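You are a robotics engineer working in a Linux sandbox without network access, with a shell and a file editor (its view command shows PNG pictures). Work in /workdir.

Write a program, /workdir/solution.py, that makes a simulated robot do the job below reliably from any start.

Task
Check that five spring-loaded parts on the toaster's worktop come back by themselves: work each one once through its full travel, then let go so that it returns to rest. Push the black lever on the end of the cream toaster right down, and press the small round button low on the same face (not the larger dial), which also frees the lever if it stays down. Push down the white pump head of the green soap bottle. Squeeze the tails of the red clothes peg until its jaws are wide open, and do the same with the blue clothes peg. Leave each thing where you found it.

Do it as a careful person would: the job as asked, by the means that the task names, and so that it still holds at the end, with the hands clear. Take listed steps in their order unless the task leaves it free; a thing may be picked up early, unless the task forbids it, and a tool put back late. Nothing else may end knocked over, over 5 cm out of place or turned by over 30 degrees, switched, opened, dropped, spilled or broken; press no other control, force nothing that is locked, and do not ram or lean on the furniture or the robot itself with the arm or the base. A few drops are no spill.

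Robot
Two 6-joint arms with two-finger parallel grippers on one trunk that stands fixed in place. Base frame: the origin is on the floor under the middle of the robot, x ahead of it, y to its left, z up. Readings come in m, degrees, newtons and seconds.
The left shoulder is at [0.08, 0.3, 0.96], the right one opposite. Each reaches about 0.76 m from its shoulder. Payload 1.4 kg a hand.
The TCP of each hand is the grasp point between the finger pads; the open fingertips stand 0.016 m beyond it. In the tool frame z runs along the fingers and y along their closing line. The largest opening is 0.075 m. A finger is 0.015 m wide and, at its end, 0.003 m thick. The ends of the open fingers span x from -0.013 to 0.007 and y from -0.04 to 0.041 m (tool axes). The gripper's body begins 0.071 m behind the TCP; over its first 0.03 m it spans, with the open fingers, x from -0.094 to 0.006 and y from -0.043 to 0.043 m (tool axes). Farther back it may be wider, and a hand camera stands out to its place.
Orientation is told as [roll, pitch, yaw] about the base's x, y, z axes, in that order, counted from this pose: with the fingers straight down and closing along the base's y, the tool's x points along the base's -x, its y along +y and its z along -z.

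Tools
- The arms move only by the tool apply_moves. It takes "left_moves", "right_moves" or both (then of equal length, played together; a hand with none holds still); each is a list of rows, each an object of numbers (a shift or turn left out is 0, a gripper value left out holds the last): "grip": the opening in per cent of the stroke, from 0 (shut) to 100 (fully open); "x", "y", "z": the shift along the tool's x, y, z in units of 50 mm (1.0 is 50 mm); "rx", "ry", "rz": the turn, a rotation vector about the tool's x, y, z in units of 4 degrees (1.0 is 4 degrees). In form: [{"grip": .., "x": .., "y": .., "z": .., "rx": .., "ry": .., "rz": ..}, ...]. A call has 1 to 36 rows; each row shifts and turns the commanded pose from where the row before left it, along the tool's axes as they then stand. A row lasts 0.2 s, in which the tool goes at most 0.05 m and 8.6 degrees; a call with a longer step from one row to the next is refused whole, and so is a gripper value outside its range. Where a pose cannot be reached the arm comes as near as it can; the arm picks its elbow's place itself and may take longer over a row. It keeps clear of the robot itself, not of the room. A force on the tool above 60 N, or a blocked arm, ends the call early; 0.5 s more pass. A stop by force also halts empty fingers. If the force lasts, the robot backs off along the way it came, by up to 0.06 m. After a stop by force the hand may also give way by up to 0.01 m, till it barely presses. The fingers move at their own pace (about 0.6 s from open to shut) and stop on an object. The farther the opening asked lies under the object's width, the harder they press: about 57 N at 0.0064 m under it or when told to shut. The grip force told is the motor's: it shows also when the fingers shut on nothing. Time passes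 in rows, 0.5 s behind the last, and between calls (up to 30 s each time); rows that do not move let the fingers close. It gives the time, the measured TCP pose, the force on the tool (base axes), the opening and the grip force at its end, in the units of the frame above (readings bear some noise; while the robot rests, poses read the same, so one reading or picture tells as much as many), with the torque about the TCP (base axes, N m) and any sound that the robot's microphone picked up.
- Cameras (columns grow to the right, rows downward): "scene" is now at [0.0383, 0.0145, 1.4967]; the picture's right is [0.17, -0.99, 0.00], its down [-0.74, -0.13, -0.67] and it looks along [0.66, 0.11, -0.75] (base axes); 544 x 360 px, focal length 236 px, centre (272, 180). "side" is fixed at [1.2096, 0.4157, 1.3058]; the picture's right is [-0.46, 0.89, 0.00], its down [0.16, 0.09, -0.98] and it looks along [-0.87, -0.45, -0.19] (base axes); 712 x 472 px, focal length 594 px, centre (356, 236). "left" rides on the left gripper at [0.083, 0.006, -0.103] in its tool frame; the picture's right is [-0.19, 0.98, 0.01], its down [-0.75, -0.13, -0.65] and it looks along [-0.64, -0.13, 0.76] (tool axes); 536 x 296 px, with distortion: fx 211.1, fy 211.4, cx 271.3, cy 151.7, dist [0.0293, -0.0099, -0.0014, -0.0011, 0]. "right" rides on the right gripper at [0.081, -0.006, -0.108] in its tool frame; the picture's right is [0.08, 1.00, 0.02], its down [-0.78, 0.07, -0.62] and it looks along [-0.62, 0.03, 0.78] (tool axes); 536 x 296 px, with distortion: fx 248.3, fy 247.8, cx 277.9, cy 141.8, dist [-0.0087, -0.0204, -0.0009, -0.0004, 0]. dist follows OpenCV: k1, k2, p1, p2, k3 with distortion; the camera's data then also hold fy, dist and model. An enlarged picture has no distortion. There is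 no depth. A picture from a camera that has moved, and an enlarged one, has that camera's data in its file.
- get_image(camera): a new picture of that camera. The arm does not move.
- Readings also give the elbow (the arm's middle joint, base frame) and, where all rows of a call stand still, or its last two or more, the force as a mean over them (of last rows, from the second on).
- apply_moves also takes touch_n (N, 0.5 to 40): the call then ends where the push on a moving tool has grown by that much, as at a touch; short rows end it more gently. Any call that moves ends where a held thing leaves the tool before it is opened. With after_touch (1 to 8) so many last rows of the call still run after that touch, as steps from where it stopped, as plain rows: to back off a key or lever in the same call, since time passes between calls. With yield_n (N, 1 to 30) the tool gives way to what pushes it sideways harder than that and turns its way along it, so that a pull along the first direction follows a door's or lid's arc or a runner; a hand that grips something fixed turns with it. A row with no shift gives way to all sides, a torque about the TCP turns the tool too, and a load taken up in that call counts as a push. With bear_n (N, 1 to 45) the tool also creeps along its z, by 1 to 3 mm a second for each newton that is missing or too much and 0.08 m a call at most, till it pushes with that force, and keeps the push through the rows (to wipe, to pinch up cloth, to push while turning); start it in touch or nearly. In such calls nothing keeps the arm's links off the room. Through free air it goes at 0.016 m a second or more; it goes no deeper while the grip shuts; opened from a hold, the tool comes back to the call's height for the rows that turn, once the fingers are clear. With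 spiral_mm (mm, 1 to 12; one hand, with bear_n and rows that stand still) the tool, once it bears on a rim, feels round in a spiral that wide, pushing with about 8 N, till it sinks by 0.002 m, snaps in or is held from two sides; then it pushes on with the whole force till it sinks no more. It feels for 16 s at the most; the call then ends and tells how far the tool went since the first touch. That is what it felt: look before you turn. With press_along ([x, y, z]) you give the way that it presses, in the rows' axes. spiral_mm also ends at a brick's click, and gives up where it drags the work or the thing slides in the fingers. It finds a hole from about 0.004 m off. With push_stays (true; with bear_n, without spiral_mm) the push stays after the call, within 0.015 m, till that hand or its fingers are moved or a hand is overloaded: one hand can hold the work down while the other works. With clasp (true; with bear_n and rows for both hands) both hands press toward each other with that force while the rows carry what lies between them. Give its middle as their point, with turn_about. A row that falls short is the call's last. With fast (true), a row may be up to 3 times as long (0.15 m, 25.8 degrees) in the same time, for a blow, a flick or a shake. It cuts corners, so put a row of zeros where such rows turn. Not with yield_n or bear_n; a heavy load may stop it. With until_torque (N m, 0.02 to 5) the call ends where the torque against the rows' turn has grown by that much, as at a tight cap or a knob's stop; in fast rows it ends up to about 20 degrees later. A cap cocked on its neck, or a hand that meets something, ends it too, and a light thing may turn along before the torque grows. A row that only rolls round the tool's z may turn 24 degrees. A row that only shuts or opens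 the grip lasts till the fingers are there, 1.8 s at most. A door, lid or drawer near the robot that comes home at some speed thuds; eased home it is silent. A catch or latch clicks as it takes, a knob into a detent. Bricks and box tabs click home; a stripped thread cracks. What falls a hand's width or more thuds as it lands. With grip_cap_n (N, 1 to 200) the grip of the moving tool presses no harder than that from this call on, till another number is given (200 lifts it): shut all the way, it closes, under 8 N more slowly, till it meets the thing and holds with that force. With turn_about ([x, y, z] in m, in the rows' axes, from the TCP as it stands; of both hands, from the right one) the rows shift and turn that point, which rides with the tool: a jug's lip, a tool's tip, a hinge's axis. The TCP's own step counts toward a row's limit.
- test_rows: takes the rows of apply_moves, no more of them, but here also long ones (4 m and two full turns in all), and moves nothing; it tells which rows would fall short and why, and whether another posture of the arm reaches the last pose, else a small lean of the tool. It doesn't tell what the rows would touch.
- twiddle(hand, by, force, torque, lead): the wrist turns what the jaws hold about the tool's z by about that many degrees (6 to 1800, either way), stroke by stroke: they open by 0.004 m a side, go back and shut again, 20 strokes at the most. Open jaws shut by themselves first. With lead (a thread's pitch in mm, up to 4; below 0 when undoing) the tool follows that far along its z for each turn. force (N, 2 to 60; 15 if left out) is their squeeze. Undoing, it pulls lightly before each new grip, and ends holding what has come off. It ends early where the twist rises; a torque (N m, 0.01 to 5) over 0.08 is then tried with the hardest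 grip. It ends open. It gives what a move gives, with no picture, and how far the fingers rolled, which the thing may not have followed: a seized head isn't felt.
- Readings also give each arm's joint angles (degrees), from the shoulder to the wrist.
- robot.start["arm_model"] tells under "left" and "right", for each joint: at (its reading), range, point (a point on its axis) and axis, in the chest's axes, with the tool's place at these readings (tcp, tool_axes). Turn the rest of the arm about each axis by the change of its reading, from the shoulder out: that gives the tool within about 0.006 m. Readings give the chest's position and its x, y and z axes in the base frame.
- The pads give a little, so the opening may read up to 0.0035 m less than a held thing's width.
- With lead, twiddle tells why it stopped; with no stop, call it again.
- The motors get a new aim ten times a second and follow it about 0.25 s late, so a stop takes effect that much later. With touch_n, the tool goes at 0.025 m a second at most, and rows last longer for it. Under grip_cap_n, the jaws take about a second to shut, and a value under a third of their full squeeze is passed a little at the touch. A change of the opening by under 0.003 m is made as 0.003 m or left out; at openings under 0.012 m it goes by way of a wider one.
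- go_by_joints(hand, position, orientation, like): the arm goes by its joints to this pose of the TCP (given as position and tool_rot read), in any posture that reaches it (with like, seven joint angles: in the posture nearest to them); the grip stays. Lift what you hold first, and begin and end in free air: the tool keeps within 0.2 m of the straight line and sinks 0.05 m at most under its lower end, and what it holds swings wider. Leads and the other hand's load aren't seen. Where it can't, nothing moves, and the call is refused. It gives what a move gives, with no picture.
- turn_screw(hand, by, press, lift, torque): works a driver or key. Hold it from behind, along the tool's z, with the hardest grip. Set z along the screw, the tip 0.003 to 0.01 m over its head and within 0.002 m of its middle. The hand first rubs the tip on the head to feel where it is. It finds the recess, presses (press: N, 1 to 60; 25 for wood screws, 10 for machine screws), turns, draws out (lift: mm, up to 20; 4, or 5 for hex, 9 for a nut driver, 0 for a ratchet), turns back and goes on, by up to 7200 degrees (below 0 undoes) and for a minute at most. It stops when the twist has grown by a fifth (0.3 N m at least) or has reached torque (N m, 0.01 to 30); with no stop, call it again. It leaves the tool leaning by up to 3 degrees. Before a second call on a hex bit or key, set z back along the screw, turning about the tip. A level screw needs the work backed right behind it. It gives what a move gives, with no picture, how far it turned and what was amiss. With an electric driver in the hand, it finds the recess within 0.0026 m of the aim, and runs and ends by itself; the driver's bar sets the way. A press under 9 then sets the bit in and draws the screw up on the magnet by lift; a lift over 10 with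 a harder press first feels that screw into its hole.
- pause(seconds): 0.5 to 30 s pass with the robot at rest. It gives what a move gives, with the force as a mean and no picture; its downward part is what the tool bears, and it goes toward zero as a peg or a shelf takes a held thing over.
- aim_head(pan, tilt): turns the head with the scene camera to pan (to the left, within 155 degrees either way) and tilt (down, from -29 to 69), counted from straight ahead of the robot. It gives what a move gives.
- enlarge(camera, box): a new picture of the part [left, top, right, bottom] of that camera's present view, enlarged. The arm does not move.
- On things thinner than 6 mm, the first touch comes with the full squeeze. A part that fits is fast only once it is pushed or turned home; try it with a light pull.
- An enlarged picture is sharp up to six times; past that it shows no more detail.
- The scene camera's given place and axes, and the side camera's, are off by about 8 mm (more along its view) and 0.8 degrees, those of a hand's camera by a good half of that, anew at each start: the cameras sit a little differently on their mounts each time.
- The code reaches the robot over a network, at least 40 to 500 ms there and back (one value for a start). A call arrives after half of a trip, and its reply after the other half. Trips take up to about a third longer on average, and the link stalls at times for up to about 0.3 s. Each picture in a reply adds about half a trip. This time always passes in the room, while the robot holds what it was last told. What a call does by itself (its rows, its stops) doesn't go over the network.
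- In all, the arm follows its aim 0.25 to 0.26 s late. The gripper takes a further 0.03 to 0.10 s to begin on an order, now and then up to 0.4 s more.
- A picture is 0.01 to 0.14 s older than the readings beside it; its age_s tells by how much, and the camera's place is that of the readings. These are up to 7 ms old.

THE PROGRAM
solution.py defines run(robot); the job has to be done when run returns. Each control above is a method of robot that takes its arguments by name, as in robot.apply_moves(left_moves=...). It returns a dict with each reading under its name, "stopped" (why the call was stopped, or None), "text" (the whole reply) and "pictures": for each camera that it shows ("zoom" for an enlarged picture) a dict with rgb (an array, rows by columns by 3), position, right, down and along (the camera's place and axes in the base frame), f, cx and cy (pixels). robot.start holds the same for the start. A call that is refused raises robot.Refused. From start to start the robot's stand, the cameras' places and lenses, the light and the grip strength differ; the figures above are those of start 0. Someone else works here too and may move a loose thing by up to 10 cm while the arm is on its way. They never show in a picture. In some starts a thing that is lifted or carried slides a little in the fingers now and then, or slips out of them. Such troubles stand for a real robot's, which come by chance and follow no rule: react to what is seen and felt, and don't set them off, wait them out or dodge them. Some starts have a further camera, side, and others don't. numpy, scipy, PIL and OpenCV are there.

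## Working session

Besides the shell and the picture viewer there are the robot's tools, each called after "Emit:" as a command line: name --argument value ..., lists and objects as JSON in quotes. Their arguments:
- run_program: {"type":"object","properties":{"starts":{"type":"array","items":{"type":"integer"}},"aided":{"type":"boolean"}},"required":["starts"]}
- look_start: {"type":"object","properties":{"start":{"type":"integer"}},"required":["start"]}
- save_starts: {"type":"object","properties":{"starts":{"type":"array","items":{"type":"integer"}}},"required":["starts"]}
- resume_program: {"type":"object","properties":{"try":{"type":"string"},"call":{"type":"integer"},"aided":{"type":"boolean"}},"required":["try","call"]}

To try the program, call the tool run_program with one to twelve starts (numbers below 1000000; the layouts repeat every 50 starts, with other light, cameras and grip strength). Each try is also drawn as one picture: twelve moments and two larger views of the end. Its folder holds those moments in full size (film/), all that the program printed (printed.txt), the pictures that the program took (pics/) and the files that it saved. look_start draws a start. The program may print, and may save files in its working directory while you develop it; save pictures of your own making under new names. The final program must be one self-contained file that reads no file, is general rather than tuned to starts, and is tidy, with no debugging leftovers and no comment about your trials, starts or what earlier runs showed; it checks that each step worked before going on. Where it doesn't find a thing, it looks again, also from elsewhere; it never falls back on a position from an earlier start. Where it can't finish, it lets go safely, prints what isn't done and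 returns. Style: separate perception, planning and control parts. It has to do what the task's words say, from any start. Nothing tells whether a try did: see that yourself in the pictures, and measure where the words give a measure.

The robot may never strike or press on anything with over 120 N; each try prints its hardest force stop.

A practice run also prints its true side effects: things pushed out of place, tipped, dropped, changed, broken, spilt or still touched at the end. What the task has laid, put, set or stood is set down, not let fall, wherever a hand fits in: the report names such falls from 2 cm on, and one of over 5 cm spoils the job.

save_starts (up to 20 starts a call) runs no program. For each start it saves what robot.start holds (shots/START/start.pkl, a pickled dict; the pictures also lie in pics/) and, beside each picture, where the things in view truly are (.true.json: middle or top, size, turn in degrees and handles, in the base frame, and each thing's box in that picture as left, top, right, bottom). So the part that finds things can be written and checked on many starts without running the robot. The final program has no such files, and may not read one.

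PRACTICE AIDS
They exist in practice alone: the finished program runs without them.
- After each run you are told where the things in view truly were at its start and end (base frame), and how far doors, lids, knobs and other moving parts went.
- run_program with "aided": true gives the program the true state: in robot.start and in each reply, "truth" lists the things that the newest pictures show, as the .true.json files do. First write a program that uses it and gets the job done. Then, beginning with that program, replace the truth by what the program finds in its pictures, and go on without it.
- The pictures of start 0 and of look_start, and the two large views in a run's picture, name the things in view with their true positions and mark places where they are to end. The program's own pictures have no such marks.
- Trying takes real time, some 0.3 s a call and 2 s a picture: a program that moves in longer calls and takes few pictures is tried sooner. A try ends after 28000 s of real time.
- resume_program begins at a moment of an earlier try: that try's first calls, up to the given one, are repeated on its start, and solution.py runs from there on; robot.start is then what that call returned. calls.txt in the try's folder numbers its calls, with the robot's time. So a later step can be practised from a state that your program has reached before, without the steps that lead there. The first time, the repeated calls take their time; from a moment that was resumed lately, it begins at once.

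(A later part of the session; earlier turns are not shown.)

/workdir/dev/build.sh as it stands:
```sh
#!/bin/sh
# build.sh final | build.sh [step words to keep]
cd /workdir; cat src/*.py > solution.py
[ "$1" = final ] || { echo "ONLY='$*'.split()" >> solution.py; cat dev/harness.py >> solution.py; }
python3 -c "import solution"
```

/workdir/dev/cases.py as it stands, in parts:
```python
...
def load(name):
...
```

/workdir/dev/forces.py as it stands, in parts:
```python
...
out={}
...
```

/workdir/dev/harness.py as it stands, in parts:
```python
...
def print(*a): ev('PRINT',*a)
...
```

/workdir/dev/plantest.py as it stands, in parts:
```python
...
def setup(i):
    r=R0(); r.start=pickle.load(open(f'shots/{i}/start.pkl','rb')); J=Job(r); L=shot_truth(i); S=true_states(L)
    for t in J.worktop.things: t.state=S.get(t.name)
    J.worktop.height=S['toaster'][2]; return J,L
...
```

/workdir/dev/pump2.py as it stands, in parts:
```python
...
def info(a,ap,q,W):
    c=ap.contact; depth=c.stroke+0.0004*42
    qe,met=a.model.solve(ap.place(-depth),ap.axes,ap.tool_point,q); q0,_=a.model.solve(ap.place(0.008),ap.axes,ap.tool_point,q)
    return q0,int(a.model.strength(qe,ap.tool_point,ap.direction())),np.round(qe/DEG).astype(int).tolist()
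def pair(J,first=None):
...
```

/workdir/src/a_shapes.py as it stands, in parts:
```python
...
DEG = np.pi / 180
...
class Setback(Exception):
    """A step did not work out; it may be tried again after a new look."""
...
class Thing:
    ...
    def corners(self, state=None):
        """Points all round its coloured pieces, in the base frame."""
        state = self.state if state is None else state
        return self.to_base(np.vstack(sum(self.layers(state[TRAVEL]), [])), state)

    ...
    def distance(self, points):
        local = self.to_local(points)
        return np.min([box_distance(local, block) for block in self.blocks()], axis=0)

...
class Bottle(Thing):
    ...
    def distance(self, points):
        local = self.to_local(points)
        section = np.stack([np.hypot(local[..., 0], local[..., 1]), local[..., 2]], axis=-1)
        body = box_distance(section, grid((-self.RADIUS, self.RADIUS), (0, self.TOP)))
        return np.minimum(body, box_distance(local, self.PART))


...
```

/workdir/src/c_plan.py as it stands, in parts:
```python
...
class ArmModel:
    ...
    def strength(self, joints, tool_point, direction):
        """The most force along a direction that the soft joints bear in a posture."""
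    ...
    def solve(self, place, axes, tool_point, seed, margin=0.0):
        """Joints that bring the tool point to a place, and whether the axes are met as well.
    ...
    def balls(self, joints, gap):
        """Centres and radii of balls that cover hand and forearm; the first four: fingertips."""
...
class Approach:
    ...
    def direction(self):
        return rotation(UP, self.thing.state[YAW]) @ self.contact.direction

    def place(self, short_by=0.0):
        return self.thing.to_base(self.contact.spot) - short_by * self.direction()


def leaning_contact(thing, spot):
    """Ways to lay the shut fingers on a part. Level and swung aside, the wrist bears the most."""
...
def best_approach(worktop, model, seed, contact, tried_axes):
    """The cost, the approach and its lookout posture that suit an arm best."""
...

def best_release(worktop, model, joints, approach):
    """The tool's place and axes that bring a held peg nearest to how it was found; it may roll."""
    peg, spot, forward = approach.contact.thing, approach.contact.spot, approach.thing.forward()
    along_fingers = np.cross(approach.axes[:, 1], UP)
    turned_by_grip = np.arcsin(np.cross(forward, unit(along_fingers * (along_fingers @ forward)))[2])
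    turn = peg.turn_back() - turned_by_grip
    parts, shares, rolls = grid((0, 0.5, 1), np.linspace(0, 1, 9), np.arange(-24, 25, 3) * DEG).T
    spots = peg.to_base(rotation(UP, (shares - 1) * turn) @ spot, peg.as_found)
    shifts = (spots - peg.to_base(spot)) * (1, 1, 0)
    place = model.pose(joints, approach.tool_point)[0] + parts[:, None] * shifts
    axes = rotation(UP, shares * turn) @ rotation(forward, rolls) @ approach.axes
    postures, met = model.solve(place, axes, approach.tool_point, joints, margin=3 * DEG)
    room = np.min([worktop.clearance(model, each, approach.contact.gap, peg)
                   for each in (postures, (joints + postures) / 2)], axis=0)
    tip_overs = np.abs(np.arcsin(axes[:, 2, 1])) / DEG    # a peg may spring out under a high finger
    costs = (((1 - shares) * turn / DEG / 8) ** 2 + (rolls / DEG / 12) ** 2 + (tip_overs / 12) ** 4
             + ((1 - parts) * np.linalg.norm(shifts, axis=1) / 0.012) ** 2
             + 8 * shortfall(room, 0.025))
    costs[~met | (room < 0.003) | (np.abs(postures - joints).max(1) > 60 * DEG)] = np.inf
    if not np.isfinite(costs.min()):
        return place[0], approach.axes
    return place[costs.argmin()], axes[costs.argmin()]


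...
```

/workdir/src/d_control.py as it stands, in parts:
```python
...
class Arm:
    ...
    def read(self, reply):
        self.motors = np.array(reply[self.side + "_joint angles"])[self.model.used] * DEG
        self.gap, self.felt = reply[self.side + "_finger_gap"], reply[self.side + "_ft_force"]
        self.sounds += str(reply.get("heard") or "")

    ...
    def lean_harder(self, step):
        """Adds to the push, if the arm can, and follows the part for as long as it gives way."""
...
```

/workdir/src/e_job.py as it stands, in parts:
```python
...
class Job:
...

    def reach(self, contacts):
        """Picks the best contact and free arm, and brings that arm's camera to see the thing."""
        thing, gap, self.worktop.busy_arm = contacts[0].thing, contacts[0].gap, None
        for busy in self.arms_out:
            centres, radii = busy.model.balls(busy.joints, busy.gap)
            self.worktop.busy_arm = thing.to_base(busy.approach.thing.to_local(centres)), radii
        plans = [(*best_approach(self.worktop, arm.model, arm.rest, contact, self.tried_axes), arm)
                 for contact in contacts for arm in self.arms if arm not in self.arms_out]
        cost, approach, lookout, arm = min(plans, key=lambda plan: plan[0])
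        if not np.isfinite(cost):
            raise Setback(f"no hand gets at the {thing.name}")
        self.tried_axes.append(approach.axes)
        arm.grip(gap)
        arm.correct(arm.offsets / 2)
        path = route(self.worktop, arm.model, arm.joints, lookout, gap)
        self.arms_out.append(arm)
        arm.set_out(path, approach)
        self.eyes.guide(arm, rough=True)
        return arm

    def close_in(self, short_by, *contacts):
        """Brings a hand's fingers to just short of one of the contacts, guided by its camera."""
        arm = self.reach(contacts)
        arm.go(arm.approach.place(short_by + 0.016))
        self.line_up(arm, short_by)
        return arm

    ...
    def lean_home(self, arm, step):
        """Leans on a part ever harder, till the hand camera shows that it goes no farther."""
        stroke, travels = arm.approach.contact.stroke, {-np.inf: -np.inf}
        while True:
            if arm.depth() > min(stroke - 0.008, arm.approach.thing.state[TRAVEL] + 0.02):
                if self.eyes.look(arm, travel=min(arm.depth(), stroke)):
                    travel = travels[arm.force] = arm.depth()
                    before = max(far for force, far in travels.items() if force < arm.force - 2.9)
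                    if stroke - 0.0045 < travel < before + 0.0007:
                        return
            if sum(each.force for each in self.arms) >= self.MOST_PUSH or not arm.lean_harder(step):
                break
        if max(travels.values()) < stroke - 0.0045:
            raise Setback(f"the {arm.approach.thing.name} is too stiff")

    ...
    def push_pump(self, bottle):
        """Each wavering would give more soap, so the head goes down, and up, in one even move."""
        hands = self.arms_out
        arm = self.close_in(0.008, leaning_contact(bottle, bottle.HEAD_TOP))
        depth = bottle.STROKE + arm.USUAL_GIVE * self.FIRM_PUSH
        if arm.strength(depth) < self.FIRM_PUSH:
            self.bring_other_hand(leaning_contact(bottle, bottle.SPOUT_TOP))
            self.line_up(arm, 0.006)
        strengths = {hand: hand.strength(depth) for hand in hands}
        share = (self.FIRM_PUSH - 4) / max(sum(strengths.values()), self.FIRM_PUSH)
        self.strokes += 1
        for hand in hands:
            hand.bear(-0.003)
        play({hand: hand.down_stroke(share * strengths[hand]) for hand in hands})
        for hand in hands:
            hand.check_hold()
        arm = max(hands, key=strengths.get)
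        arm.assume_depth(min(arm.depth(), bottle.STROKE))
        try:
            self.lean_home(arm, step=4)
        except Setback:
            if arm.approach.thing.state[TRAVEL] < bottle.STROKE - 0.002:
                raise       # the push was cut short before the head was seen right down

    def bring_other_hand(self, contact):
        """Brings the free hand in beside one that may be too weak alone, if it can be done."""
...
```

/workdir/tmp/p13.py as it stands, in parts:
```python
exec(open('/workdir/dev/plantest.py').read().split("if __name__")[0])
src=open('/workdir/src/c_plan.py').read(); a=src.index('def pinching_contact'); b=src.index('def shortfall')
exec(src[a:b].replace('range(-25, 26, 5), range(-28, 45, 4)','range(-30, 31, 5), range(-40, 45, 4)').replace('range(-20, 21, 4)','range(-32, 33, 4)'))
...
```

```bash
cd /workdir && cat dev/pumplog.py | head -20; cat dev/forces.py | head -20
```

```text
import pickle,glob,sys,numpy as np
for n in sys.argv[1:]:
  for d in sorted(glob.glob(f'runs/{n}_*')):
    try: log=pickle.load(open(d+'/log.pkl','rb'))
    except Exception: continue
    q=[]
    for e in log:
        r=e[2] if len(e)>2 else e[-1]
        for t in r.get('truth',[]) if isinstance(r,dict) else []:
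            if t['name']=='washing-up liquid pump head' and (not q or q[-1]!=t['now']): q.append(t['now'])
    q=np.array(q)*1e3
    if len(q) and q.max()>0: print(d[5:],'down %.1f'%np.maximum(np.diff(q),0).sum(),' '.join('%g'%round(x,1) for x in q)[:150])
import pickle,glob,sys,numpy as np
out={}
for d in sorted(glob.glob('runs/0[123]*_*')):
    try: log=pickle.load(open(d+'/log.pkl','rb'))
    except Exception: continue
    st=int(d.split('start')[1].split('_')[0]) if d.split('start')[1].isdigit() else None
    if st is None or int(d[5:8])>35: continue
    for nm,full in (('washing-up liquid pump head',0.0159),('toaster lever',0.0755)):
      for c,k,r in log:
        t=[t for t in r.get('truth',[]) if t['name']==nm]
        if t and t[0]['now']>=full and 'left_ft_force' in r and c=='apply_moves':
            out.setdefault(nm,{}).setdefault(st,round(sum(r[s+'_ft_force'][2] for s in('left','right') if r[s+'_ft_force'][2]>5))); break
for k,v in out.items(): print(k,sorted(v.items(),key=lambda x:x[1]))
```

```bash
cd /workdir && cat > dev/pump5.py <<'EOF'
exec(open('/workdir/dev/pump2.py').read().split("\nif __name__")[0])
def combos(J):
    W=J.worktop; B=W.bottle; C=[leaning_contact(B,B.HEAD_TOP),leaning_contact(B,B.SPOUT_TOP)]; out=[]
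    for ci in(0,1):
      for ai in(0,1):
        a,b=J.arms[ai],J.arms[1-ai]; W.busy_arm=None
        c1,ap,q=best_approach(W,a.model,a.rest,C[ci],[]); S1=S2=0; c2=np.inf
        if np.isfinite(c1):
            q0,S1,_=info(a,ap,q,W)
            if S1>=42: c2=0
            else:
                W.busy_arm=a.model.balls(q0,0); c2,ap2,q2=best_approach(W,b.model,b.rest,C[1-ci],[])
                if np.isfinite(c2): S2=info(b,ap2,q2,W)[1]
        out.append((c1,c2,S1,S2))
    return out
def one(seed):
    g=np.random.default_rng(seed); J,L=setup(seed%50); W=J.worktop; B=W.bottle; s0=B.state.copy()
    while True:
        r=g.uniform(0,0.1); th=g.uniform(0,6.28); B.state=s0+[r*np.cos(th),r*np.sin(th),0,g.normal(0,15*DEG),0,0]
        if W.toaster.distance(B.corners()).min()>0.02: break
    return seed,r,B.state,combos(J)
if __name__=='__main__':
    from multiprocessing import Pool
    pickle.dump(Pool(2).map(one,range(int(sys.argv[1]))),open('tmp/pump5.pkl','wb'))
EOF
time python3 dev/pump5.py 250
cat > dev/pump6.py <<'EOF'
import pickle,numpy as np
A=pickle.load(open('tmp/pump5.pkl','rb')); R=[]
for seed,r,s,c in A:
    c=np.array(c); tot=c[:,2]+c[:,3]; whole=c[:,0]+np.minimum(c[:,1],60)
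    g=c[:2,0].argmin(); j2=whole[:2].argmin(); j4=whole.argmin()
    R.append((tot[g],tot[j2],tot[j4],tot.max()))
    if min(R[-1])<38: print(seed,round(r,2),s[:2].round(3),round(np.degrees(s[3])),[f'{x[2]:.0f}+{x[3]:.0f}' for x in c],g,j2,j4)
R=np.array(R); print((R<38).mean(0),(R<34).mean(0),(R<30).mean(0))
EOF
python3 dev/pump6.py; python3 dev/forces.py
```

```text
0 0.06 [0.672 0.213] -98 ['33+0', '0+0', '33+0', '0+0'] 0 0 2
5 0.08 [ 0.712 -0.015] -142 ['15+16', '16+0', '18+0', '22+0'] 0 0 0
6 0.05 [0.658 0.108] -237 ['30+0', '15+34', '34+15', '16+0'] 0 1 1
28 0.09 [0.695 0.079] -186 ['22+15', '0+0', '29+0', '17+19'] 0 0 0
50 0.08 [0.719 0.082] -98 ['19+14', '0+0', '18+0', '14+0'] 0 0 0
55 0.08 [ 0.741 -0.001] -143 ['13+0', '0+0', '15+0', '17+0'] 0 0 3
56 0.07 [0.76  0.071] -172 ['14+0', '0+0', '18+0', '13+0'] 0 0 2
76 0.08 [0.676 0.28 ] -112 ['33+0', '0+0', '35+0', '0+0'] 0 0 2
84 0.07 [0.648 0.159] -197 ['35+0', '14+41', '38+0', '16+0'] 0 1 1
105 0.06 [0.748 0.056] -108 ['15+13', '0+0', '15+0', '13+0'] 0 0 0
106 0.1 [0.783 0.088] -192 ['0+0', '0+0', '17+0', '0+0'] 0 0 2
118 0.09 [0.706 0.129] -136 ['23+14', '0+0', '27+0', '14+18'] 0 0 0
121 0.06 [0.643 0.193] -186 ['37+0', '0+0', '40+0', '14+36'] 0 0 3
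124 0.08 [ 0.66  -0.086] -156 ['16+18', '28+0', '20+0', '35+0'] 1 0 0
144 0.08 [0.65  0.237] -118 ['35+0', '0+0', '38+0', '0+0'] 0 0 2
155 0.03 [0.699 0.033] -144 ['17+15', '0+0', '22+0', '20+0'] 0 0 0
156 0.01 [0.702 0.063] -215 ['20+0', '14+26', '26+0', '16+0'] 0 1 1
158 0.1 [ 0.652 -0.013] -129 ['24+20', '25+0', '24+0', '31+0'] 1 0 0
166 0.07 [0.652 0.221] -87 ['36+0', '0+0', '34+0', '0+0'] 0 0 2
174 0.09 [ 0.688 -0.089] -151 ['14+18', '23+0', '16+0', '32+0'] 1 0 0
176 0.09 [0.65  0.361] -135 ['35+0', '0+0', '40+0', '0+0'] 0 0 2
178 0.08 [0.704 0.158] -182 ['24+0', '0+0', '31+0', '0+0'] 0 0 2
191 0.1 [ 0.615 -0.019] -147 ['27+22', '32+0', '31+0', '38+0'] 1 0 0
205 0.09 [0.697 0.15 ] -110 ['24+13', '0+0', '26+0', '13+24'] 0 0 0
215 0.09 [0.691 0.18 ] -87 ['29+0', '0+0', '27+0', '0+0'] 0 0 0
221 0.05 [0.658 0.178] -201 ['32+0', '0+0', '38+0', '14+34'] 0 0 3
249 0.09 [0.726 0.083] -102 ['18+0', '0+0', '17+0', '14+0'] 0 0 0
[0.108 0.088 0.072 0.072] [0.076 0.056 0.048 0.048] [0.044 0.028 0.024 0.024]
washing-up liquid pump head [(8, 8), (5, 12), (2, 15), (6, 16), (1, 20), (11, 22), (14, 28), (12, 33), (10, 35), (13, 37), (4, 37), (3, 38), (7, 38), (9, 39), (0, 39), (15, 39)]
toaster lever [(3, 0), (7, 0), (10, 0), (1, 5), (11, 6), (6, 7), (13, 10), (14, 10), (2, 11), (9, 12), (4, 12), (12, 21), (5, 22), (8, 22), (15, 24), (0, 25)]
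real	5m47.879s
user	10m46.331s
sys	0m25.204s
```

```bash
cd /workdir && cat dev/ed.py && python3 - <<'EOF'
def sub(f,a,b):
    s=open(f).read(); assert s.count(a)==1,(f,a,s.count(a)); open(f,'w').write(s.replace(a,b))
sub('src/c_plan.py','''def best_release(worktop''','''def rate_push(worktop, arms, contacts, force, tried_axes):
    """The force that lacks, and the cost, if arms go to their contacts in turn till it is met."""
    worktop, whole_cost = copy.copy(worktop), 0
    worktop.busy_arm = None
    for arm, contact in zip(arms, contacts):
        cost, approach, lookout = best_approach(worktop, arm.model, arm.rest, contact, tried_axes)
        if not np.isfinite(cost):
            break
        posture, _ = arm.model.solve(approach.place(), approach.axes, approach.tool_point, lookout)
        whole_cost += cost
        force -= arm.model.strength(posture, approach.tool_point, approach.direction())
        if force <= 0:
            break
        worktop.busy_arm = arm.model.balls(posture, contact.gap)
    return max(force, 0), whole_cost


def best_release(worktop''')
f='src/e_job.py'
sub(f,'''    def reach(self, contacts):''','''    def reach(self, contacts, arms):''')
sub(f,'''for arm in self.arms if arm not in self.arms_out]''','''for arm in arms if arm not in self.arms_out]''')
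sub(f,'''    def close_in(self, short_by, *contacts):''','''    def close_in(self, short_by, *contacts, arms=None):''')
sub(f,'''self.reach(contacts)''','''self.reach(contacts, arms or self.arms)''')
sub(f,'''        hands = self.arms_out
        arm = self.close_in(0.008, leaning_contact(bottle, bottle.HEAD_TOP))
''','''        head, spout = (leaning_contact(bottle, spot) for spot in (bottle.HEAD_TOP, bottle.SPOUT_TOP))
        order = min(itertools.permutations(self.arms), key=lambda arms: rate_push(
            self.worktop, arms, (head, spout), self.FIRM_PUSH, self.tried_axes))
        hands, arm = self.arms_out, self.close_in(0.008, head, arms=order[:1])
''')
sub(f,'''self.bring_other_hand(leaning_contact(bottle, bottle.SPOUT_TOP))''','''self.bring_other_hand(spout)''')
sub(f,'''            if sum(each.force for each in self.arms) >= self.MOST_PUSH or not arm.lean_harder(step):
                break
        if max(travels.values()) < stroke - 0.0045:
            raise Setback(f"the {arm.approach.thing.name} is too stiff")''','''            push = sum(each.force for each in self.arms)
            if push >= self.MOST_PUSH or not arm.lean_harder(step):
                break
        if max(travels.values()) < stroke - (0.0045 if push > self.FIRM_PUSH - 5 else 0.0015):
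            raise Setback(f"the {arm.approach.thing.name} is too stiff")''')
EOF
cat > dev/pump7.py <<'EOF'
exec(open('/workdir/dev/pump2.py').read().split("\nif __name__")[0])
def one(a):
    i,seed=a; J,L=setup(i); W=J.worktop; B=W.bottle; g=np.random.default_rng(seed+1000*i)
    if seed:
        d=g.normal(0,[.008,.008,.008]); W.height+=d[2]
        for t in W.things:
            if t.state is not None: t.state=t.state+np.r_[d,0,0,0]
        B.state[3]+=g.normal(0,4*DEG)
    C=leaning_contact(B,B.HEAD_TOP),leaning_contact(B,B.SPOUT_TOP)
    R=[rate_push(W,o,C,42,[]) for o in itertools.permutations(J.arms)]; k=int(R[1]<R[0])
    s,S1,S2=pair(J,J.arms[k].side)
    return f'{i}/{seed} '+' '.join(f'{a}:{b:.0f}' for a,b in R)+f' -> {"lr"[k]} {S1}+{S2}'
if __name__=='__main__':
    from multiprocessing import Pool
    print(' | '.join(Pool(2).map(one,eval(sys.argv[1]))))
EOF
time python3 dev/pump7.py "[(i,0) for i in range(50)]+[(i,s) for i in (24,5,6,0,21,20) for s in range(1,11)]"
```

```text
def sub(f,a,b):
    f='/workdir/src/'+{'a':'a_shapes','b':'b_percept','c':'c_plan','d':'d_control','e':'e_job'}[f]+'.py' if len(f)==1 else f
    s=open(f).read(); assert s.count(a)==1,(f,s.count(a),a); open(f,'w').write(s.replace(a,b))
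def between(f,a,b,new):
    f='/workdir/src/'+{'a':'a_shapes','b':'b_percept','c':'c_plan','d':'d_control','e':'e_job'}[f]+'.py' if len(f)==1 else f
    s=open(f).read(); i=s.index(a); j=s.index(b,i+1) if b else len(s); open(f,'w').write(s[:i]+new+s[j:])
0/0 0:47 42:0 -> l 28+14 | 1/0 0:41 42:0 -> l 34+20 | 2/0 0:38 0:44 -> l 35+23 | 3/0 0:28 6:17 -> l 40+31 | 4/0 0:35 19:22 -> l 41+21 | 5/0 1:49 42:0 -> l 23+18 | 6/0 4:66 0:48 -> r 15+30 | 7/0 0:39 0:45 -> l 33+23 | 8/0 0:39 23:26 -> l 32+21 | 9/0 0:8 24:27 -> l 46+0 | 10/0 0:6 42:0 -> l 48+0 | 11/0 0:6 0:29 -> l 48+0 | 12/0 0:36 42:0 -> l 42+0 | 13/0 0:32 16:21 -> l 39+25 | 14/0 0:37 0:40 -> l 37+23 | 15/0 0:36 25:27 -> l 41+20 | 16/0 0:39 26:31 -> l 39+20 | 17/0 0:9 0:25 -> l 48+0 | 18/0 0:39 42:0 -> l 37+19 | 19/0 0:8 0:31 -> l 47+0 | 20/0 0:30 9:20 -> l 37+30 | 21/0 0:47 0:46 -> r 14+35 | 22/0 0:11 0:41 -> l 42+0 | 23/0 0:9 15:21 -> l 43+0 | 24/0 0:41 17:22 -> l 24+24 | 25/0 0:6 0:37 -> l 48+0 | 26/0 0:10 42:0 -> l 44+0 | 27/0 0:11 0:35 -> l 42+0 | 28/0 0:43 0:42 -> r 16+40 | 29/0 0:6 17:22 -> l 47+0 | 30/0 0:7 0:29 -> l 48+0 | 31/0 0:5 23:27 -> l 48+0 | 32/0 0:10 0:31 -> l 46+0 | 33/0 0:38 25:45 -> l 37+19 | 34/0 0:11 0:53 -> l 43+0 | 35/0 0:7 0:33 -> l 47+0 | 36/0 0:35 0:32 -> r 19+47 | 37/0 0:6 21:24 -> l 48+0 | 38/0 0:42 42:0 -> l 35+17 | 39/0 0:6 22:41 -> l 48+0 | 40/0 0:35 42:0 -> l 42+0 | 41/0 0:31 0:36 -> l 37+28 | 42/0 0:7 0:39 -> l 48+0 | 43/0 0:37 19:24 -> l 36+23 | 44/0 0:8 26:41 -> l 45+0 | 45/0 0:7 0:40 -> l 48+0 | 46/0 0:39 20:23 -> l 35+18 | 47/0 0:11 42:0 -> l 42+0 | 48/0 0:32 21:29 -> l 41+23 | 49/0 0:39 23:26 -> l 33+19 | 24/1 0:42 17:22 -> l 24+24 | 24/2 0:44 17:22 -> l 22+24 | 24/3 0:40 17:24 -> l 26+24 | 24/4 0:43 17:24 -> l 23+24 | 24/5 0:41 17:24 -> l 26+24 | 24/6 0:40 12:19 -> l 25+26 | 24/7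 0:42 17:22 -> l 24+24 | 24/8 0:44 18:24 -> l 22+23 | 24/9 0:44 22:28 -> l 22+24 | 24/10 0:40 16:21 -> l 25+25 | 5/1 6:52 42:0 -> l 18+17 | 5/2 0:48 25:50 -> l 23+19 | 5/3 1:49 42:0 -> l 23+18 | 5/4 6:51 26:51 -> l 18+18 | 5/5 6:52 42:0 -> l 19+17 | 5/6 5:51 27:52 -> l 19+18 | 5/7 0:48 25:50 -> l 23+19 | 5/8 4:51 42:0 -> l 21+17 | 5/9 6:53 42:0 -> l 20+16 | 5/10 3:50 42:0 -> l 21+17 | 6/1 18:27 0:45 -> r 15+31 | 6/2 6:61 0:49 -> r 15+30 | 6/3 3:61 0:47 -> r 16+30 | 6/4 5:64 1:57 -> r 13+28 | 6/5 18:27 0:45 -> r 15+31 | 6/6 1:55 0:47 -> r 15+31 | 6/7 21:36 0:49 -> r 15+28 | 6/8 2:62 0:48 -> r 15+30 | 6/9 3:61 0:49 -> r 15+28 | 6/10 1:52 0:48 -> r 16+31 | 0/1 0:48 42:0 -> l 28+14 | 0/2 0:47 42:0 -> l 27+15 | 0/3 4:51 42:0 -> l 25+14 | 0/4 0:47 42:0 -> l 30+14 | 0/5 0:46 42:0 -> l 29+16 | 0/6 1:48 42:0 -> l 28+13 | 0/7 0:48 42:0 -> l 28+14 | 0/8 0:44 29:43 -> l 31+17 | 0/9 0:46 42:0 -> l 30+15 | 0/10 0:45 42:0 -> l 30+16 | 21/1 0:46 0:49 -> l 32+16 | 21/2 0:47 0:51 -> l 31+16 | 21/3 0:47 0:50 -> l 32+16 | 21/4 0:50 0:67 -> l 29+15 | 21/5 0:47 0:52 -> l 31+16 | 21/6 0:47 0:46 -> r 14+37 | 21/7 9:18 0:44 -> r 14+38 | 21/8 0:49 42:0 -> l 29+15 | 21/9 13:21 0:52 -> r 13+36 | 21/10 12:19 0:44 -> r 14+37 | 20/1 0:28 7:19 -> l 41+30 | 20/2 0:30 8:19 -> l 39+30 | 20/3 0:28 8:18 -> l 39+30 | 20/4 0:29 9:19 -> l 40+29 | 20/5 0:30 8:20 -> l 37+30 | 20/6 0:30 8:20 -> l 38+30 | 20/7 0:28 0:39 -> l 41+30 | 20/8 0:31 0:42 -> l 37+28 | 20/9 0:31 0:41 -> l 38+29 | 20/10 0:31 8:20 -> l 36+30
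real	1m59.717s
user	3m41.239s
sys	0m10.406s
```

```bash
cd /workdir && python3 - <<'EOF'
exec(open('dev/ed.py').read())
sub('c','''    """The force that lacks, and the cost, if arms go to their contacts in turn till it is met."""
    worktop, whole_cost = copy.copy(worktop), 0
''','''    """How much of a force would lack, and the costs, if the arms took the contacts in turn."""
    worktop, costs = copy.copy(worktop), []
''')
sub('c','''        whole_cost += cost
''','''        costs.append(cost)
''')
sub('c','max(force, 0), whole_cost','max(force, 0), costs')
EOF
python3 dev/pump7.py "[(i,0) for i in (6,21,24,28,36,460324)]"; sh dev/build.sh pump; cat dev/evs.sh
```

```text
#!/bin/sh
# evs.sh RUN_start FROM TO [exclude-regex]
awk -v a=$2 -v b=$3 '$1+0>=a && $1+0<=b' /workdir/runs/$1/events.txt | grep -v -E " (${4:-mount}) " | sed -e "s/('err', //; s/, / /g; s/-0\.0\b/0/g; s/ 0\.0\b/ 0/g; s/soap bottle/bottle/" | cut -c1-135multiprocessing.pool.RemoteTraceback: 
"""
Traceback (most recent call last):
  File "/workdir/dev/pump7.py", line 12, in one
    return f'{i}/{seed} '+' '.join(f'{a}:{b:.0f}' for a,b in R)+f' -> {"lr"[k]} {S1}+{S2}'
                          ~~~~~~~~^^^^^^^^^^^^^^^^^^^^^^^^^^^^^
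  File "/workdir/dev/pump7.py", line 12, in <genexpr>
    return f'{i}/{seed} '+' '.join(f'{a}:{b:.0f}' for a,b in R)+f' -> {"lr"[k]} {S1}+{S2}'
                                         ^^^^^^^
TypeError: unsupported format string passed to list.__format__
"""

The above exception was the direct cause of the following exception:

Traceback (most recent call last):
  File "/workdir/dev/pump7.py", line 15, in <module>
    print(' | '.join(Pool(2).map(one,eval(sys.argv[1]))))
                     ~~~~~~~~~~~^^^^^^^^^^^^^^^^^^^^^^^
TypeError: unsupported format string passed to list.__format__
```

Emit:
run_program --starts '[460324,124,105,155,106,100]' --aided true

```text
start 460324: the program ran to its end; ended at 89 s after 51 calls; force stops 0; side effects: spilled 3 ml or g; picture: runs/086_start460324/film.png
truly, at the start (base frame, m): toaster lever middle [0.663, -0.303, 1.033], slid to -0.0 (shut 0.0, open 0.076); washing-up liquid pump head middle [0.63, -0.02, 1.071], slid to -0.0 (shut 0.0, open 0.016); seventh clothes peg jaw middle [0.553, -0.062, 0.912], turned to -0.0 degrees (shut 0.0, open 16.0); ninth clothes peg jaw middle [0.433, -0.108, 0.912], turned to -0.0 degrees (shut 0.0, open 16.0); clothes peg middle [0.441, -0.112, 0.912], turned -16.0 degrees; toaster browning dial middle [0.569, -0.239, 0.945], turned to 100.0 degrees (shut 0.0, open 250.0); clothes peg middle [0.562, -0.065, 0.912], turned -12.0 degrees; toaster middle [0.683, -0.327, 1.002], turned -140.0 degrees; washing-up liquid pump middle [0.643, -0.009, 0.974], turned -49.0 degrees
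truly, at the end (base frame, m): toaster lever middle [0.663, -0.303, 1.033], slid to -0.0 (shut 0.0, open 0.076); toaster cancel button middle [0.617, -0.203, 0.945], slid to -0.0 (shut 0.0, open 0.002); washing-up liquid pump head middle [0.631, -0.021, 1.071], slid to -0.0 (shut 0.0, open 0.016); seventh clothes peg jaw middle [0.553, -0.062, 0.912], turned to -0.0 degrees (shut 0.0, open 16.0); ninth clothes peg jaw middle [0.433, -0.108, 0.912], turned to -0.0 degrees (shut 0.0, open 16.0); toaster browning dial middle [0.569, -0.239, 0.945], turned to 100.0 degrees (shut 0.0, open 250.0); clothes peg middle [0.441, -0.112, 0.912], turned -16.0 degrees; toaster middle [0.683, -0.327, 1.002], turned -140.0 degrees; clothes peg middle [0.562, -0.065, 0.912], turned -12.0 degrees; hood isolator switch middle [0.691, -0.553, 1.203], turned to 0.0 degrees (shut 0.0, open 50.0); fridge isolator switch middle [0.721, -0.528, 1.203], turned to 0.0 degrees (shut 0.0, open 50.0)
truly, parts that move: toaster lever slides from 0 (shut) to 76 (open) mm: -0 at the start, -0 to -0 on the way, -0 at the end; washing-up liquid pump head slides from 0 (shut) to 16 (open) mm: -0 at the start, -0 to 16 on the way, -0 at the end; seventh clothes peg jaw turns from 0 (shut) to 16 (open) degrees: -0 at the start, -0 to -0 on the way, -0 at the end; ninth clothes peg jaw turns from 0 (shut) to 16 (open) degrees: -0 at the start, -0 to -0 on the way, -0 at the end; toaster browning dial turns from 0 (shut) to 250 (open) degrees: 100 at the start, 100 to 100 on the way, 100 at the end; hood isolator switch turns from 0 (shut) to 50 (open) degrees: 0 at the start, 0 to 0 on the way, 0 at the end; fridge isolator switch turns from 0 (shut) to 50 (open) degrees: 0 at the start, 0 to 0 on the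 way, 0 at the end; toaster cancel button slides from 0 (shut) to 2 (open) mm: -0 at the start, -0 to -0 on the way, -0 at the end

start 124: the program ran to its end; ended at 83 s after 51 calls; force stops 0; side effects: none; picture: runs/086_start124/film.png
truly, at the start (base frame, m): toaster lever middle [0.663, -0.303, 1.033], slid to -0.0 (shut 0.0, open 0.076); toaster cancel button middle [0.617, -0.203, 0.945], slid to -0.0 (shut 0.0, open 0.002); washing-up liquid pump head middle [0.63, -0.02, 1.071], slid to -0.0 (shut 0.0, open 0.016); seventh clothes peg jaw middle [0.553, -0.062, 0.912], turned to -0.0 degrees (shut 0.0, open 16.0); ninth clothes peg jaw middle [0.433, -0.108, 0.912], turned to -0.0 degrees (shut 0.0, open 16.0); clothes peg middle [0.441, -0.112, 0.912], turned -16.0 degrees; toaster browning dial middle [0.569, -0.239, 0.945], turned to 100.0 degrees (shut 0.0, open 250.0); clothes peg middle [0.562, -0.065, 0.912], turned -12.0 degrees; toaster middle [0.683, -0.327, 1.002], turned -140.0 degrees; washing-up liquid pump middle [0.643, -0.009, 0.974], turned -49.0 degrees
truly, at the end (base frame, m): toaster lever middle [0.663, -0.303, 1.033], slid to -0.0 (shut 0.0, open 0.076); toaster cancel button middle [0.617, -0.203, 0.945], slid to -0.0 (shut 0.0, open 0.002); washing-up liquid pump head middle [0.63, -0.02, 1.071], slid to -0.0 (shut 0.0, open 0.016); seventh clothes peg jaw middle [0.553, -0.062, 0.912], turned to -0.0 degrees (shut 0.0, open 16.0); ninth clothes peg jaw middle [0.433, -0.108, 0.912], turned to -0.0 degrees (shut 0.0, open 16.0); toaster browning dial middle [0.569, -0.239, 0.945], turned to 100.0 degrees (shut 0.0, open 250.0); clothes peg middle [0.441, -0.112, 0.912], turned -16.0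 degrees; toaster middle [0.683, -0.327, 1.002], turned -140.0 degrees; clothes peg middle [0.562, -0.065, 0.912], turned -12.0 degrees; hood isolator switch middle [0.691, -0.553, 1.203], turned to 0.0 degrees (shut 0.0, open 50.0); fridge isolator switch middle [0.721, -0.528, 1.203], turned to 0.0 degrees (shut 0.0, open 50.0)
truly, parts that move: toaster lever slides from 0 (shut) to 76 (open) mm: -0 at the start, -0 to -0 on the way, -0 at the end; toaster cancel button slides from 0 (shut) to 2 (open) mm: -0 at the start, -0 to -0 on the way, -0 at the end; washing-up liquid pump head slides from 0 (shut) to 16 (open) mm: -0 at the start, -0 to 16 on the way, -0 at the end; seventh clothes peg jaw turns from 0 (shut) to 16 (open) degrees: -0 at the start, -0 to -0 on the way, -0 at the end; ninth clothes peg jaw turns from 0 (shut) to 16 (open) degrees: -0 at the start, -0 to -0 on the way, -0 at the end; toaster browning dial turns from 0 (shut) to 250 (open) degrees: 100 at the start, 100 to 100 on the way, 100 at the end; hood isolator switch turns from 0 (shut) to 50 (open) degrees: 0 at the start, 0 to 0 on the way, 0 at the end; kettle switch turns from 0 (shut) to 14 (open) degrees: 0 at the start, 0 to 0 on the way, 0 at the end

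start 105: the program ran to its end; ended at 80 s after 54 calls; force stops 0; side effects: none; picture: runs/086_start105/film.png
truly, at the start (base frame, m): toaster lever middle [0.703, -0.239, 1.045], slid to -0.0 (shut 0.0, open 0.076); toaster cancel button middle [0.661, -0.138, 0.956], slid to -0.0 (shut 0.0, open 0.002); washing-up liquid pump head middle [0.671, 0.048, 1.082], slid to -0.0 (shut 0.0, open 0.016); seventh clothes peg jaw middle [0.573, 0.001, 0.923], turned to -0.0 degrees (shut 0.0, open 16.0); ninth clothes peg jaw middle [0.513, -0.049, 0.923], turned to -0.0 degrees (shut 0.0, open 16.0); toaster browning dial middle [0.612, -0.172, 0.956], turned to 100.0 degrees (shut 0.0, open 250.0); clothes peg middle [0.521, -0.048, 0.923], turned 13.0 degrees; clothes peg middle [0.581, 0.005, 0.923], turned 37.0 degrees; toaster middle [0.723, -0.264, 1.013], turned -141.0 degrees; washing-up liquid pump middle [0.684, 0.06, 0.986], turned -48.0 degrees
truly, at the end (base frame, m): toaster lever middle [0.703, -0.239, 1.045], slid to -0.0 (shut 0.0, open 0.076); toaster cancel button middle [0.661, -0.138, 0.956], slid to -0.0 (shut 0.0, open 0.002); washing-up liquid pump head middle [0.671, 0.049, 1.082], slid to -0.0 (shut 0.0, open 0.016); seventh clothes peg jaw middle [0.573, 0.001, 0.923], turned to -0.0 degrees (shut 0.0, open 16.0); ninth clothes peg jaw middle [0.513, -0.049, 0.923], turned to -0.0 degrees (shut 0.0, open 16.0); toaster browning dial middle [0.612, -0.172, 0.956], turned to 100.0 degrees (shut 0.0, open 250.0); clothes peg middle [0.521, -0.048, 0.923], turned 13.0 degrees; toaster middle [0.723, -0.264, 1.013], turned -141.0 degrees; hood isolator switch middle [0.724, -0.49, 1.214], turned to 0.0 degrees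 (shut 0.0, open 50.0); clothes peg middle [0.581, 0.005, 0.923], turned 37.0 degrees; fridge isolator switch middle [0.756, -0.465, 1.214], turned to 0.0 degrees (shut 0.0, open 50.0); washing-up liquid pump middle [0.685, 0.06, 0.986], turned -49.0 degrees
truly, parts that move: toaster lever slides from 0 (shut) to 76 (open) mm: -0 at the start, -0 to -0 on the way, -0 at the end; toaster cancel button slides from 0 (shut) to 2 (open) mm: -0 at the start, -0 to -0 on the way, -0 at the end; washing-up liquid pump head slides from 0 (shut) to 16 (open) mm: -0 at the start, -0 to 15.7 on the way, -0 at the end; seventh clothes peg jaw turns from 0 (shut) to 16 (open) degrees: -0 at the start, -0 to -0 on the way, -0 at the end; ninth clothes peg jaw turns from 0 (shut) to 16 (open) degrees: -0 at the start, -0 to -0 on the way, -0 at the end; toaster browning dial turns from 0 (shut) to 250 (open) degrees: 100 at the start, 100 to 100 on the way, 100 at the end; hood isolator switch turns from 0 (shut) to 50 (open) degrees: 0 at the start, 0 to 0 on the way, 0 at the end; fridge isolator switch turns from 0 (shut) to 50 (open) degrees: 0 at the start, 0 to 0 on the way, 0 at the end

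start 155: the program ran to its end; ended at 77 s after 50 calls; force stops 0; side effects: spilled 3 ml or g; picture: runs/086_start155/film.png
truly, at the start (base frame, m): toaster lever middle [0.703, -0.239, 1.045], slid to -0.0 (shut 0.0, open 0.076); toaster cancel button middle [0.661, -0.138, 0.956], slid to -0.0 (shut 0.0, open 0.002); washing-up liquid pump head middle [0.671, 0.048, 1.082], slid to -0.0 (shut 0.0, open 0.016); seventh clothes peg jaw middle [0.573, 0.001, 0.923], turned to -0.0 degrees (shut 0.0, open 16.0); ninth clothes peg jaw middle [0.513, -0.049, 0.923], turned to -0.0 degrees (shut 0.0, open 16.0); clothes peg middle [0.521, -0.048, 0.923], turned 13.0 degrees; clothes peg middle [0.581, 0.005, 0.923], turned 37.0 degrees; toaster middle [0.723, -0.264, 1.013], turned -141.0 degrees; washing-up liquid pump middle [0.684, 0.06, 0.986], turned -48.0 degrees
truly, at the end (base frame, m): toaster lever middle [0.703, -0.239, 1.045], slid to -0.0 (shut 0.0, open 0.076); toaster cancel button middle [0.661, -0.138, 0.956], slid to -0.0 (shut 0.0, open 0.002); washing-up liquid pump head middle [0.671, 0.048, 1.082], slid to -0.0 (shut 0.0, open 0.016); seventh clothes peg jaw middle [0.573, 0.001, 0.923], turned to -0.0 degrees (shut 0.0, open 16.0); ninth clothes peg jaw middle [0.513, -0.049, 0.923], turned to -0.0 degrees (shut 0.0, open 16.0); toaster browning dial middle [0.612, -0.172, 0.956], turned to 100.0 degrees (shut 0.0, open 250.0); clothes peg middle [0.521, -0.048, 0.923], turned 13.0 degrees; toaster middle [0.723, -0.264, 1.013], turned -141.0 degrees; hood isolator switch middle [0.724, -0.49, 1.214], turned to 0.0 degrees (shut 0.0, open 50.0); clothes peg middle [0.581, 0.005, 0.923], turned 37.0 degrees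; washing-up liquid pump middle [0.684, 0.06, 0.986], turned -47.0 degrees
truly, parts that move: toaster lever slides from 0 (shut) to 76 (open) mm: -0 at the start, -0 to -0 on the way, -0 at the end; toaster cancel button slides from 0 (shut) to 2 (open) mm: -0 at the start, -0 to -0 on the way, -0 at the end; washing-up liquid pump head slides from 0 (shut) to 16 (open) mm: -0 at the start, -0 to 16 on the way, -0 at the end; seventh clothes peg jaw turns from 0 (shut) to 16 (open) degrees: -0 at the start, -0 to -0 on the way, -0 at the end; ninth clothes peg jaw turns from 0 (shut) to 16 (open) degrees: -0 at the start, -0 to -0 on the way, -0 at the end; toaster browning dial turns from 0 (shut) to 250 (open) degrees: 100 at the start, 100 to 100 on the way, 100 at the end; fridge isolator switch turns from 0 (shut) to 50 (open) degrees: 0 at the start, 0 to 0 on the way, 0 at the end; kettle lid turns from 0 (shut) to 82 (open) degrees: -0 at the start, -0 to -0 on the way, -0 at the end

start 106: the program ran to its end; ended at 78 s after 52 calls; force stops 0; side effects: none; picture: runs/086_start106/film.png
truly, at the start (base frame, m): toaster lever middle [0.655, -0.258, 1.039], slid to -0.0 (shut 0.0, open 0.076); toaster cancel button middle [0.611, -0.157, 0.951], slid to -0.0 (shut 0.0, open 0.002); washing-up liquid pump head middle [0.671, 0.069, 1.077], slid to -0.0 (shut 0.0, open 0.016); seventh clothes peg jaw middle [0.508, -0.01, 0.918], turned to -0.0 degrees (shut 0.0, open 16.0); ninth clothes peg jaw middle [0.419, -0.115, 0.918], turned to -0.0 degrees (shut 0.0, open 16.0); clothes peg middle [0.428, -0.116, 0.918], turned -3.0 degrees; toaster browning dial middle [0.563, -0.192, 0.951], turned to 100.0 degrees (shut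 0.0, open 250.0); clothes peg middle [0.509, -0.001, 0.918], turned 91.0 degrees; toaster middle [0.675, -0.282, 1.008], turned -141.0 degrees; washing-up liquid pump middle [0.688, 0.063, 0.981], turned -109.0 degrees
truly, at the end (base frame, m): toaster lever middle [0.655, -0.258, 1.039], slid to -0.0 (shut 0.0, open 0.076); toaster cancel button middle [0.611, -0.157, 0.951], slid to -0.0 (shut 0.0, open 0.002); washing-up liquid pump head middle [0.671, 0.069, 1.077], slid to -0.0 (shut 0.0, open 0.016); seventh clothes peg jaw middle [0.508, -0.01, 0.918], turned to -0.0 degrees (shut 0.0, open 16.0); ninth clothes peg jaw middle [0.419, -0.115, 0.918], turned to -0.0 degrees (shut 0.0, open 16.0); clothes peg middle [0.428, -0.116, 0.918], turned -3.0 degrees; toaster browning dial middle [0.563, -0.192, 0.951], turned to 100.0 degrees (shut 0.0, open 250.0); toaster middle [0.675, -0.282, 1.008], turned -141.0 degrees; hood isolator switch middle [0.679, -0.508, 1.209], turned to 0.0 degrees (shut 0.0, open 50.0); clothes peg middle [0.509, -0.001, 0.918], turned 91.0 degrees; fridge isolator switch middle [0.71, -0.483, 1.209], turned to 0.0 degrees (shut 0.0, open 50.0); oven isolator switch middle [0.741, -0.458, 1.209], turned to 0.0 degrees (shut 0.0, open 50.0); washing-up liquid pump middle [0.688, 0.063, 0.981], turned -110.0 degrees
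truly, parts that move: toaster lever slides from 0 (shut) to 76 (open) mm: -0 at the start, -0 to -0 on the way, -0 at the end; toaster cancel button slides from 0 (shut) to 2 (open) mm: -0 at the start, -0 to -0 on the way, -0 at the end; washing-up liquid pump head slides from 0 (shut) to 16 (open) mm: -0 at the start, -0 to 16 on the way, -0 at the end; seventh clothes peg jaw turns from 0 (shut) to 16 (open) degrees: -0 at the start, -0 to -0 on the way, -0 at the end; ninth clothes peg jaw turns from 0 (shut) to 16 (open) degrees: -0 at the start, -0 to -0 on the way, -0 at the end; toaster browning dial turns from 0 (shut) to 250 (open) degrees: 100 at the start, 100 to 100 on the way, 100 at the end; hood isolator switch turns from 0 (shut) to 50 (open) degrees: 0 at the start, 0 to 0 on the way, 0 at the end; fridge isolator switch turns from 0 (shut) to 50 (open) degrees: 0 at the start, 0 to 0 on the way, 0 at the end

start 100: the program ran to its end; ended at 102 s after 55 calls; force stops 0; side effects: none; picture: runs/086_start100/film.png
truly, at the start (base frame, m): toaster lever middle [0.712, -0.245, 1.036], slid to -0.0 (shut 0.0, open 0.076); toaster cancel button middle [0.664, -0.146, 0.948], slid to -0.0 (shut 0.0, open 0.002); washing-up liquid pump head middle [0.675, 0.133, 1.074], slid to -0.0 (shut 0.0, open 0.016); seventh clothes peg jaw middle [0.558, -0.022, 0.915], turned to -0.0 degrees (shut 0.0, open 16.0); ninth clothes peg jaw middle [0.536, -0.093, 0.915], turned to -0.0 degrees (shut 0.0, open 16.0); toaster browning dial middle [0.617, -0.184, 0.948], turned to 100.0 degrees (shut 0.0, open 250.0); clothes peg middle [0.544, -0.088, 0.915], turned 39.0 degrees; washing-up liquid pump middle [0.68, 0.15, 0.978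], turned -18.0 degrees; clothes peg middle [0.567, -0.02, 0.915], turned 20.0 degrees; toaster middle [0.732, -0.269, 1.005], turned -138.0 degrees
truly, at the end (base frame, m): toaster lever middle [0.712, -0.245, 1.036], slid to -0.0 (shut 0.0, open 0.076); toaster cancel button middle [0.664, -0.146, 0.948], slid to -0.0 (shut 0.0, open 0.002); washing-up liquid pump head middle [0.675, 0.132, 1.074], slid to -0.0 (shut 0.0, open 0.016); seventh clothes peg jaw middle [0.558, -0.022, 0.915], turned to -0.0 degrees (shut 0.0, open 16.0); ninth clothes peg jaw middle [0.536, -0.093, 0.915], turned to -0.0 degrees (shut 0.0, open 16.0); toaster browning dial middle [0.617, -0.184, 0.948], turned to 100.0 degrees (shut 0.0, open 250.0); clothes peg middle [0.544, -0.088, 0.915], turned 39.0 degrees; washing-up liquid pump middle [0.68, 0.15, 0.978], turned -17.0 degrees; toaster middle [0.732, -0.269, 1.005], turned -138.0 degrees; clothes peg middle [0.567, -0.02, 0.915], turned 20.0 degrees; hood isolator switch middle [0.746, -0.495, 1.206], turned to 0.0 degrees (shut 0.0, open 50.0)
truly, parts that move: toaster lever slides from 0 (shut) to 76 (open) mm: -0 at the start, -0 to -0 on the way, -0 at the end; toaster cancel button slides from 0 (shut) to 2 (open) mm: -0 at the start, -0 to -0 on the way, -0 at the end; washing-up liquid pump head slides from 0 (shut) to 16 (open) mm: -0 at the start, -0 to 16 on the way, -0 at the end; seventh clothes peg jaw turns from 0 (shut) to 16 (open) degrees: -0 at the start, -0 to -0 on the way, -0 at the end; ninth clothes peg jaw turns from 0 (shut) to 16 (open) degrees: -0 at the start, -0 to -0 on the way, -0 at the end; toaster browning dial turns from 0 (shut) to 250 (open) degrees: 100 at the start, 100 to 100 on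 the way, 100 at the end; kettle switch turns from 0 (shut) to 14 (open) degrees: 0 at the start, 0 to 0 on the way, 0 at the end; kettle lid turns from 0 (shut) to 82 (open) degrees: -0 at the start, -0 to -0 on the way, -0 at the end
```

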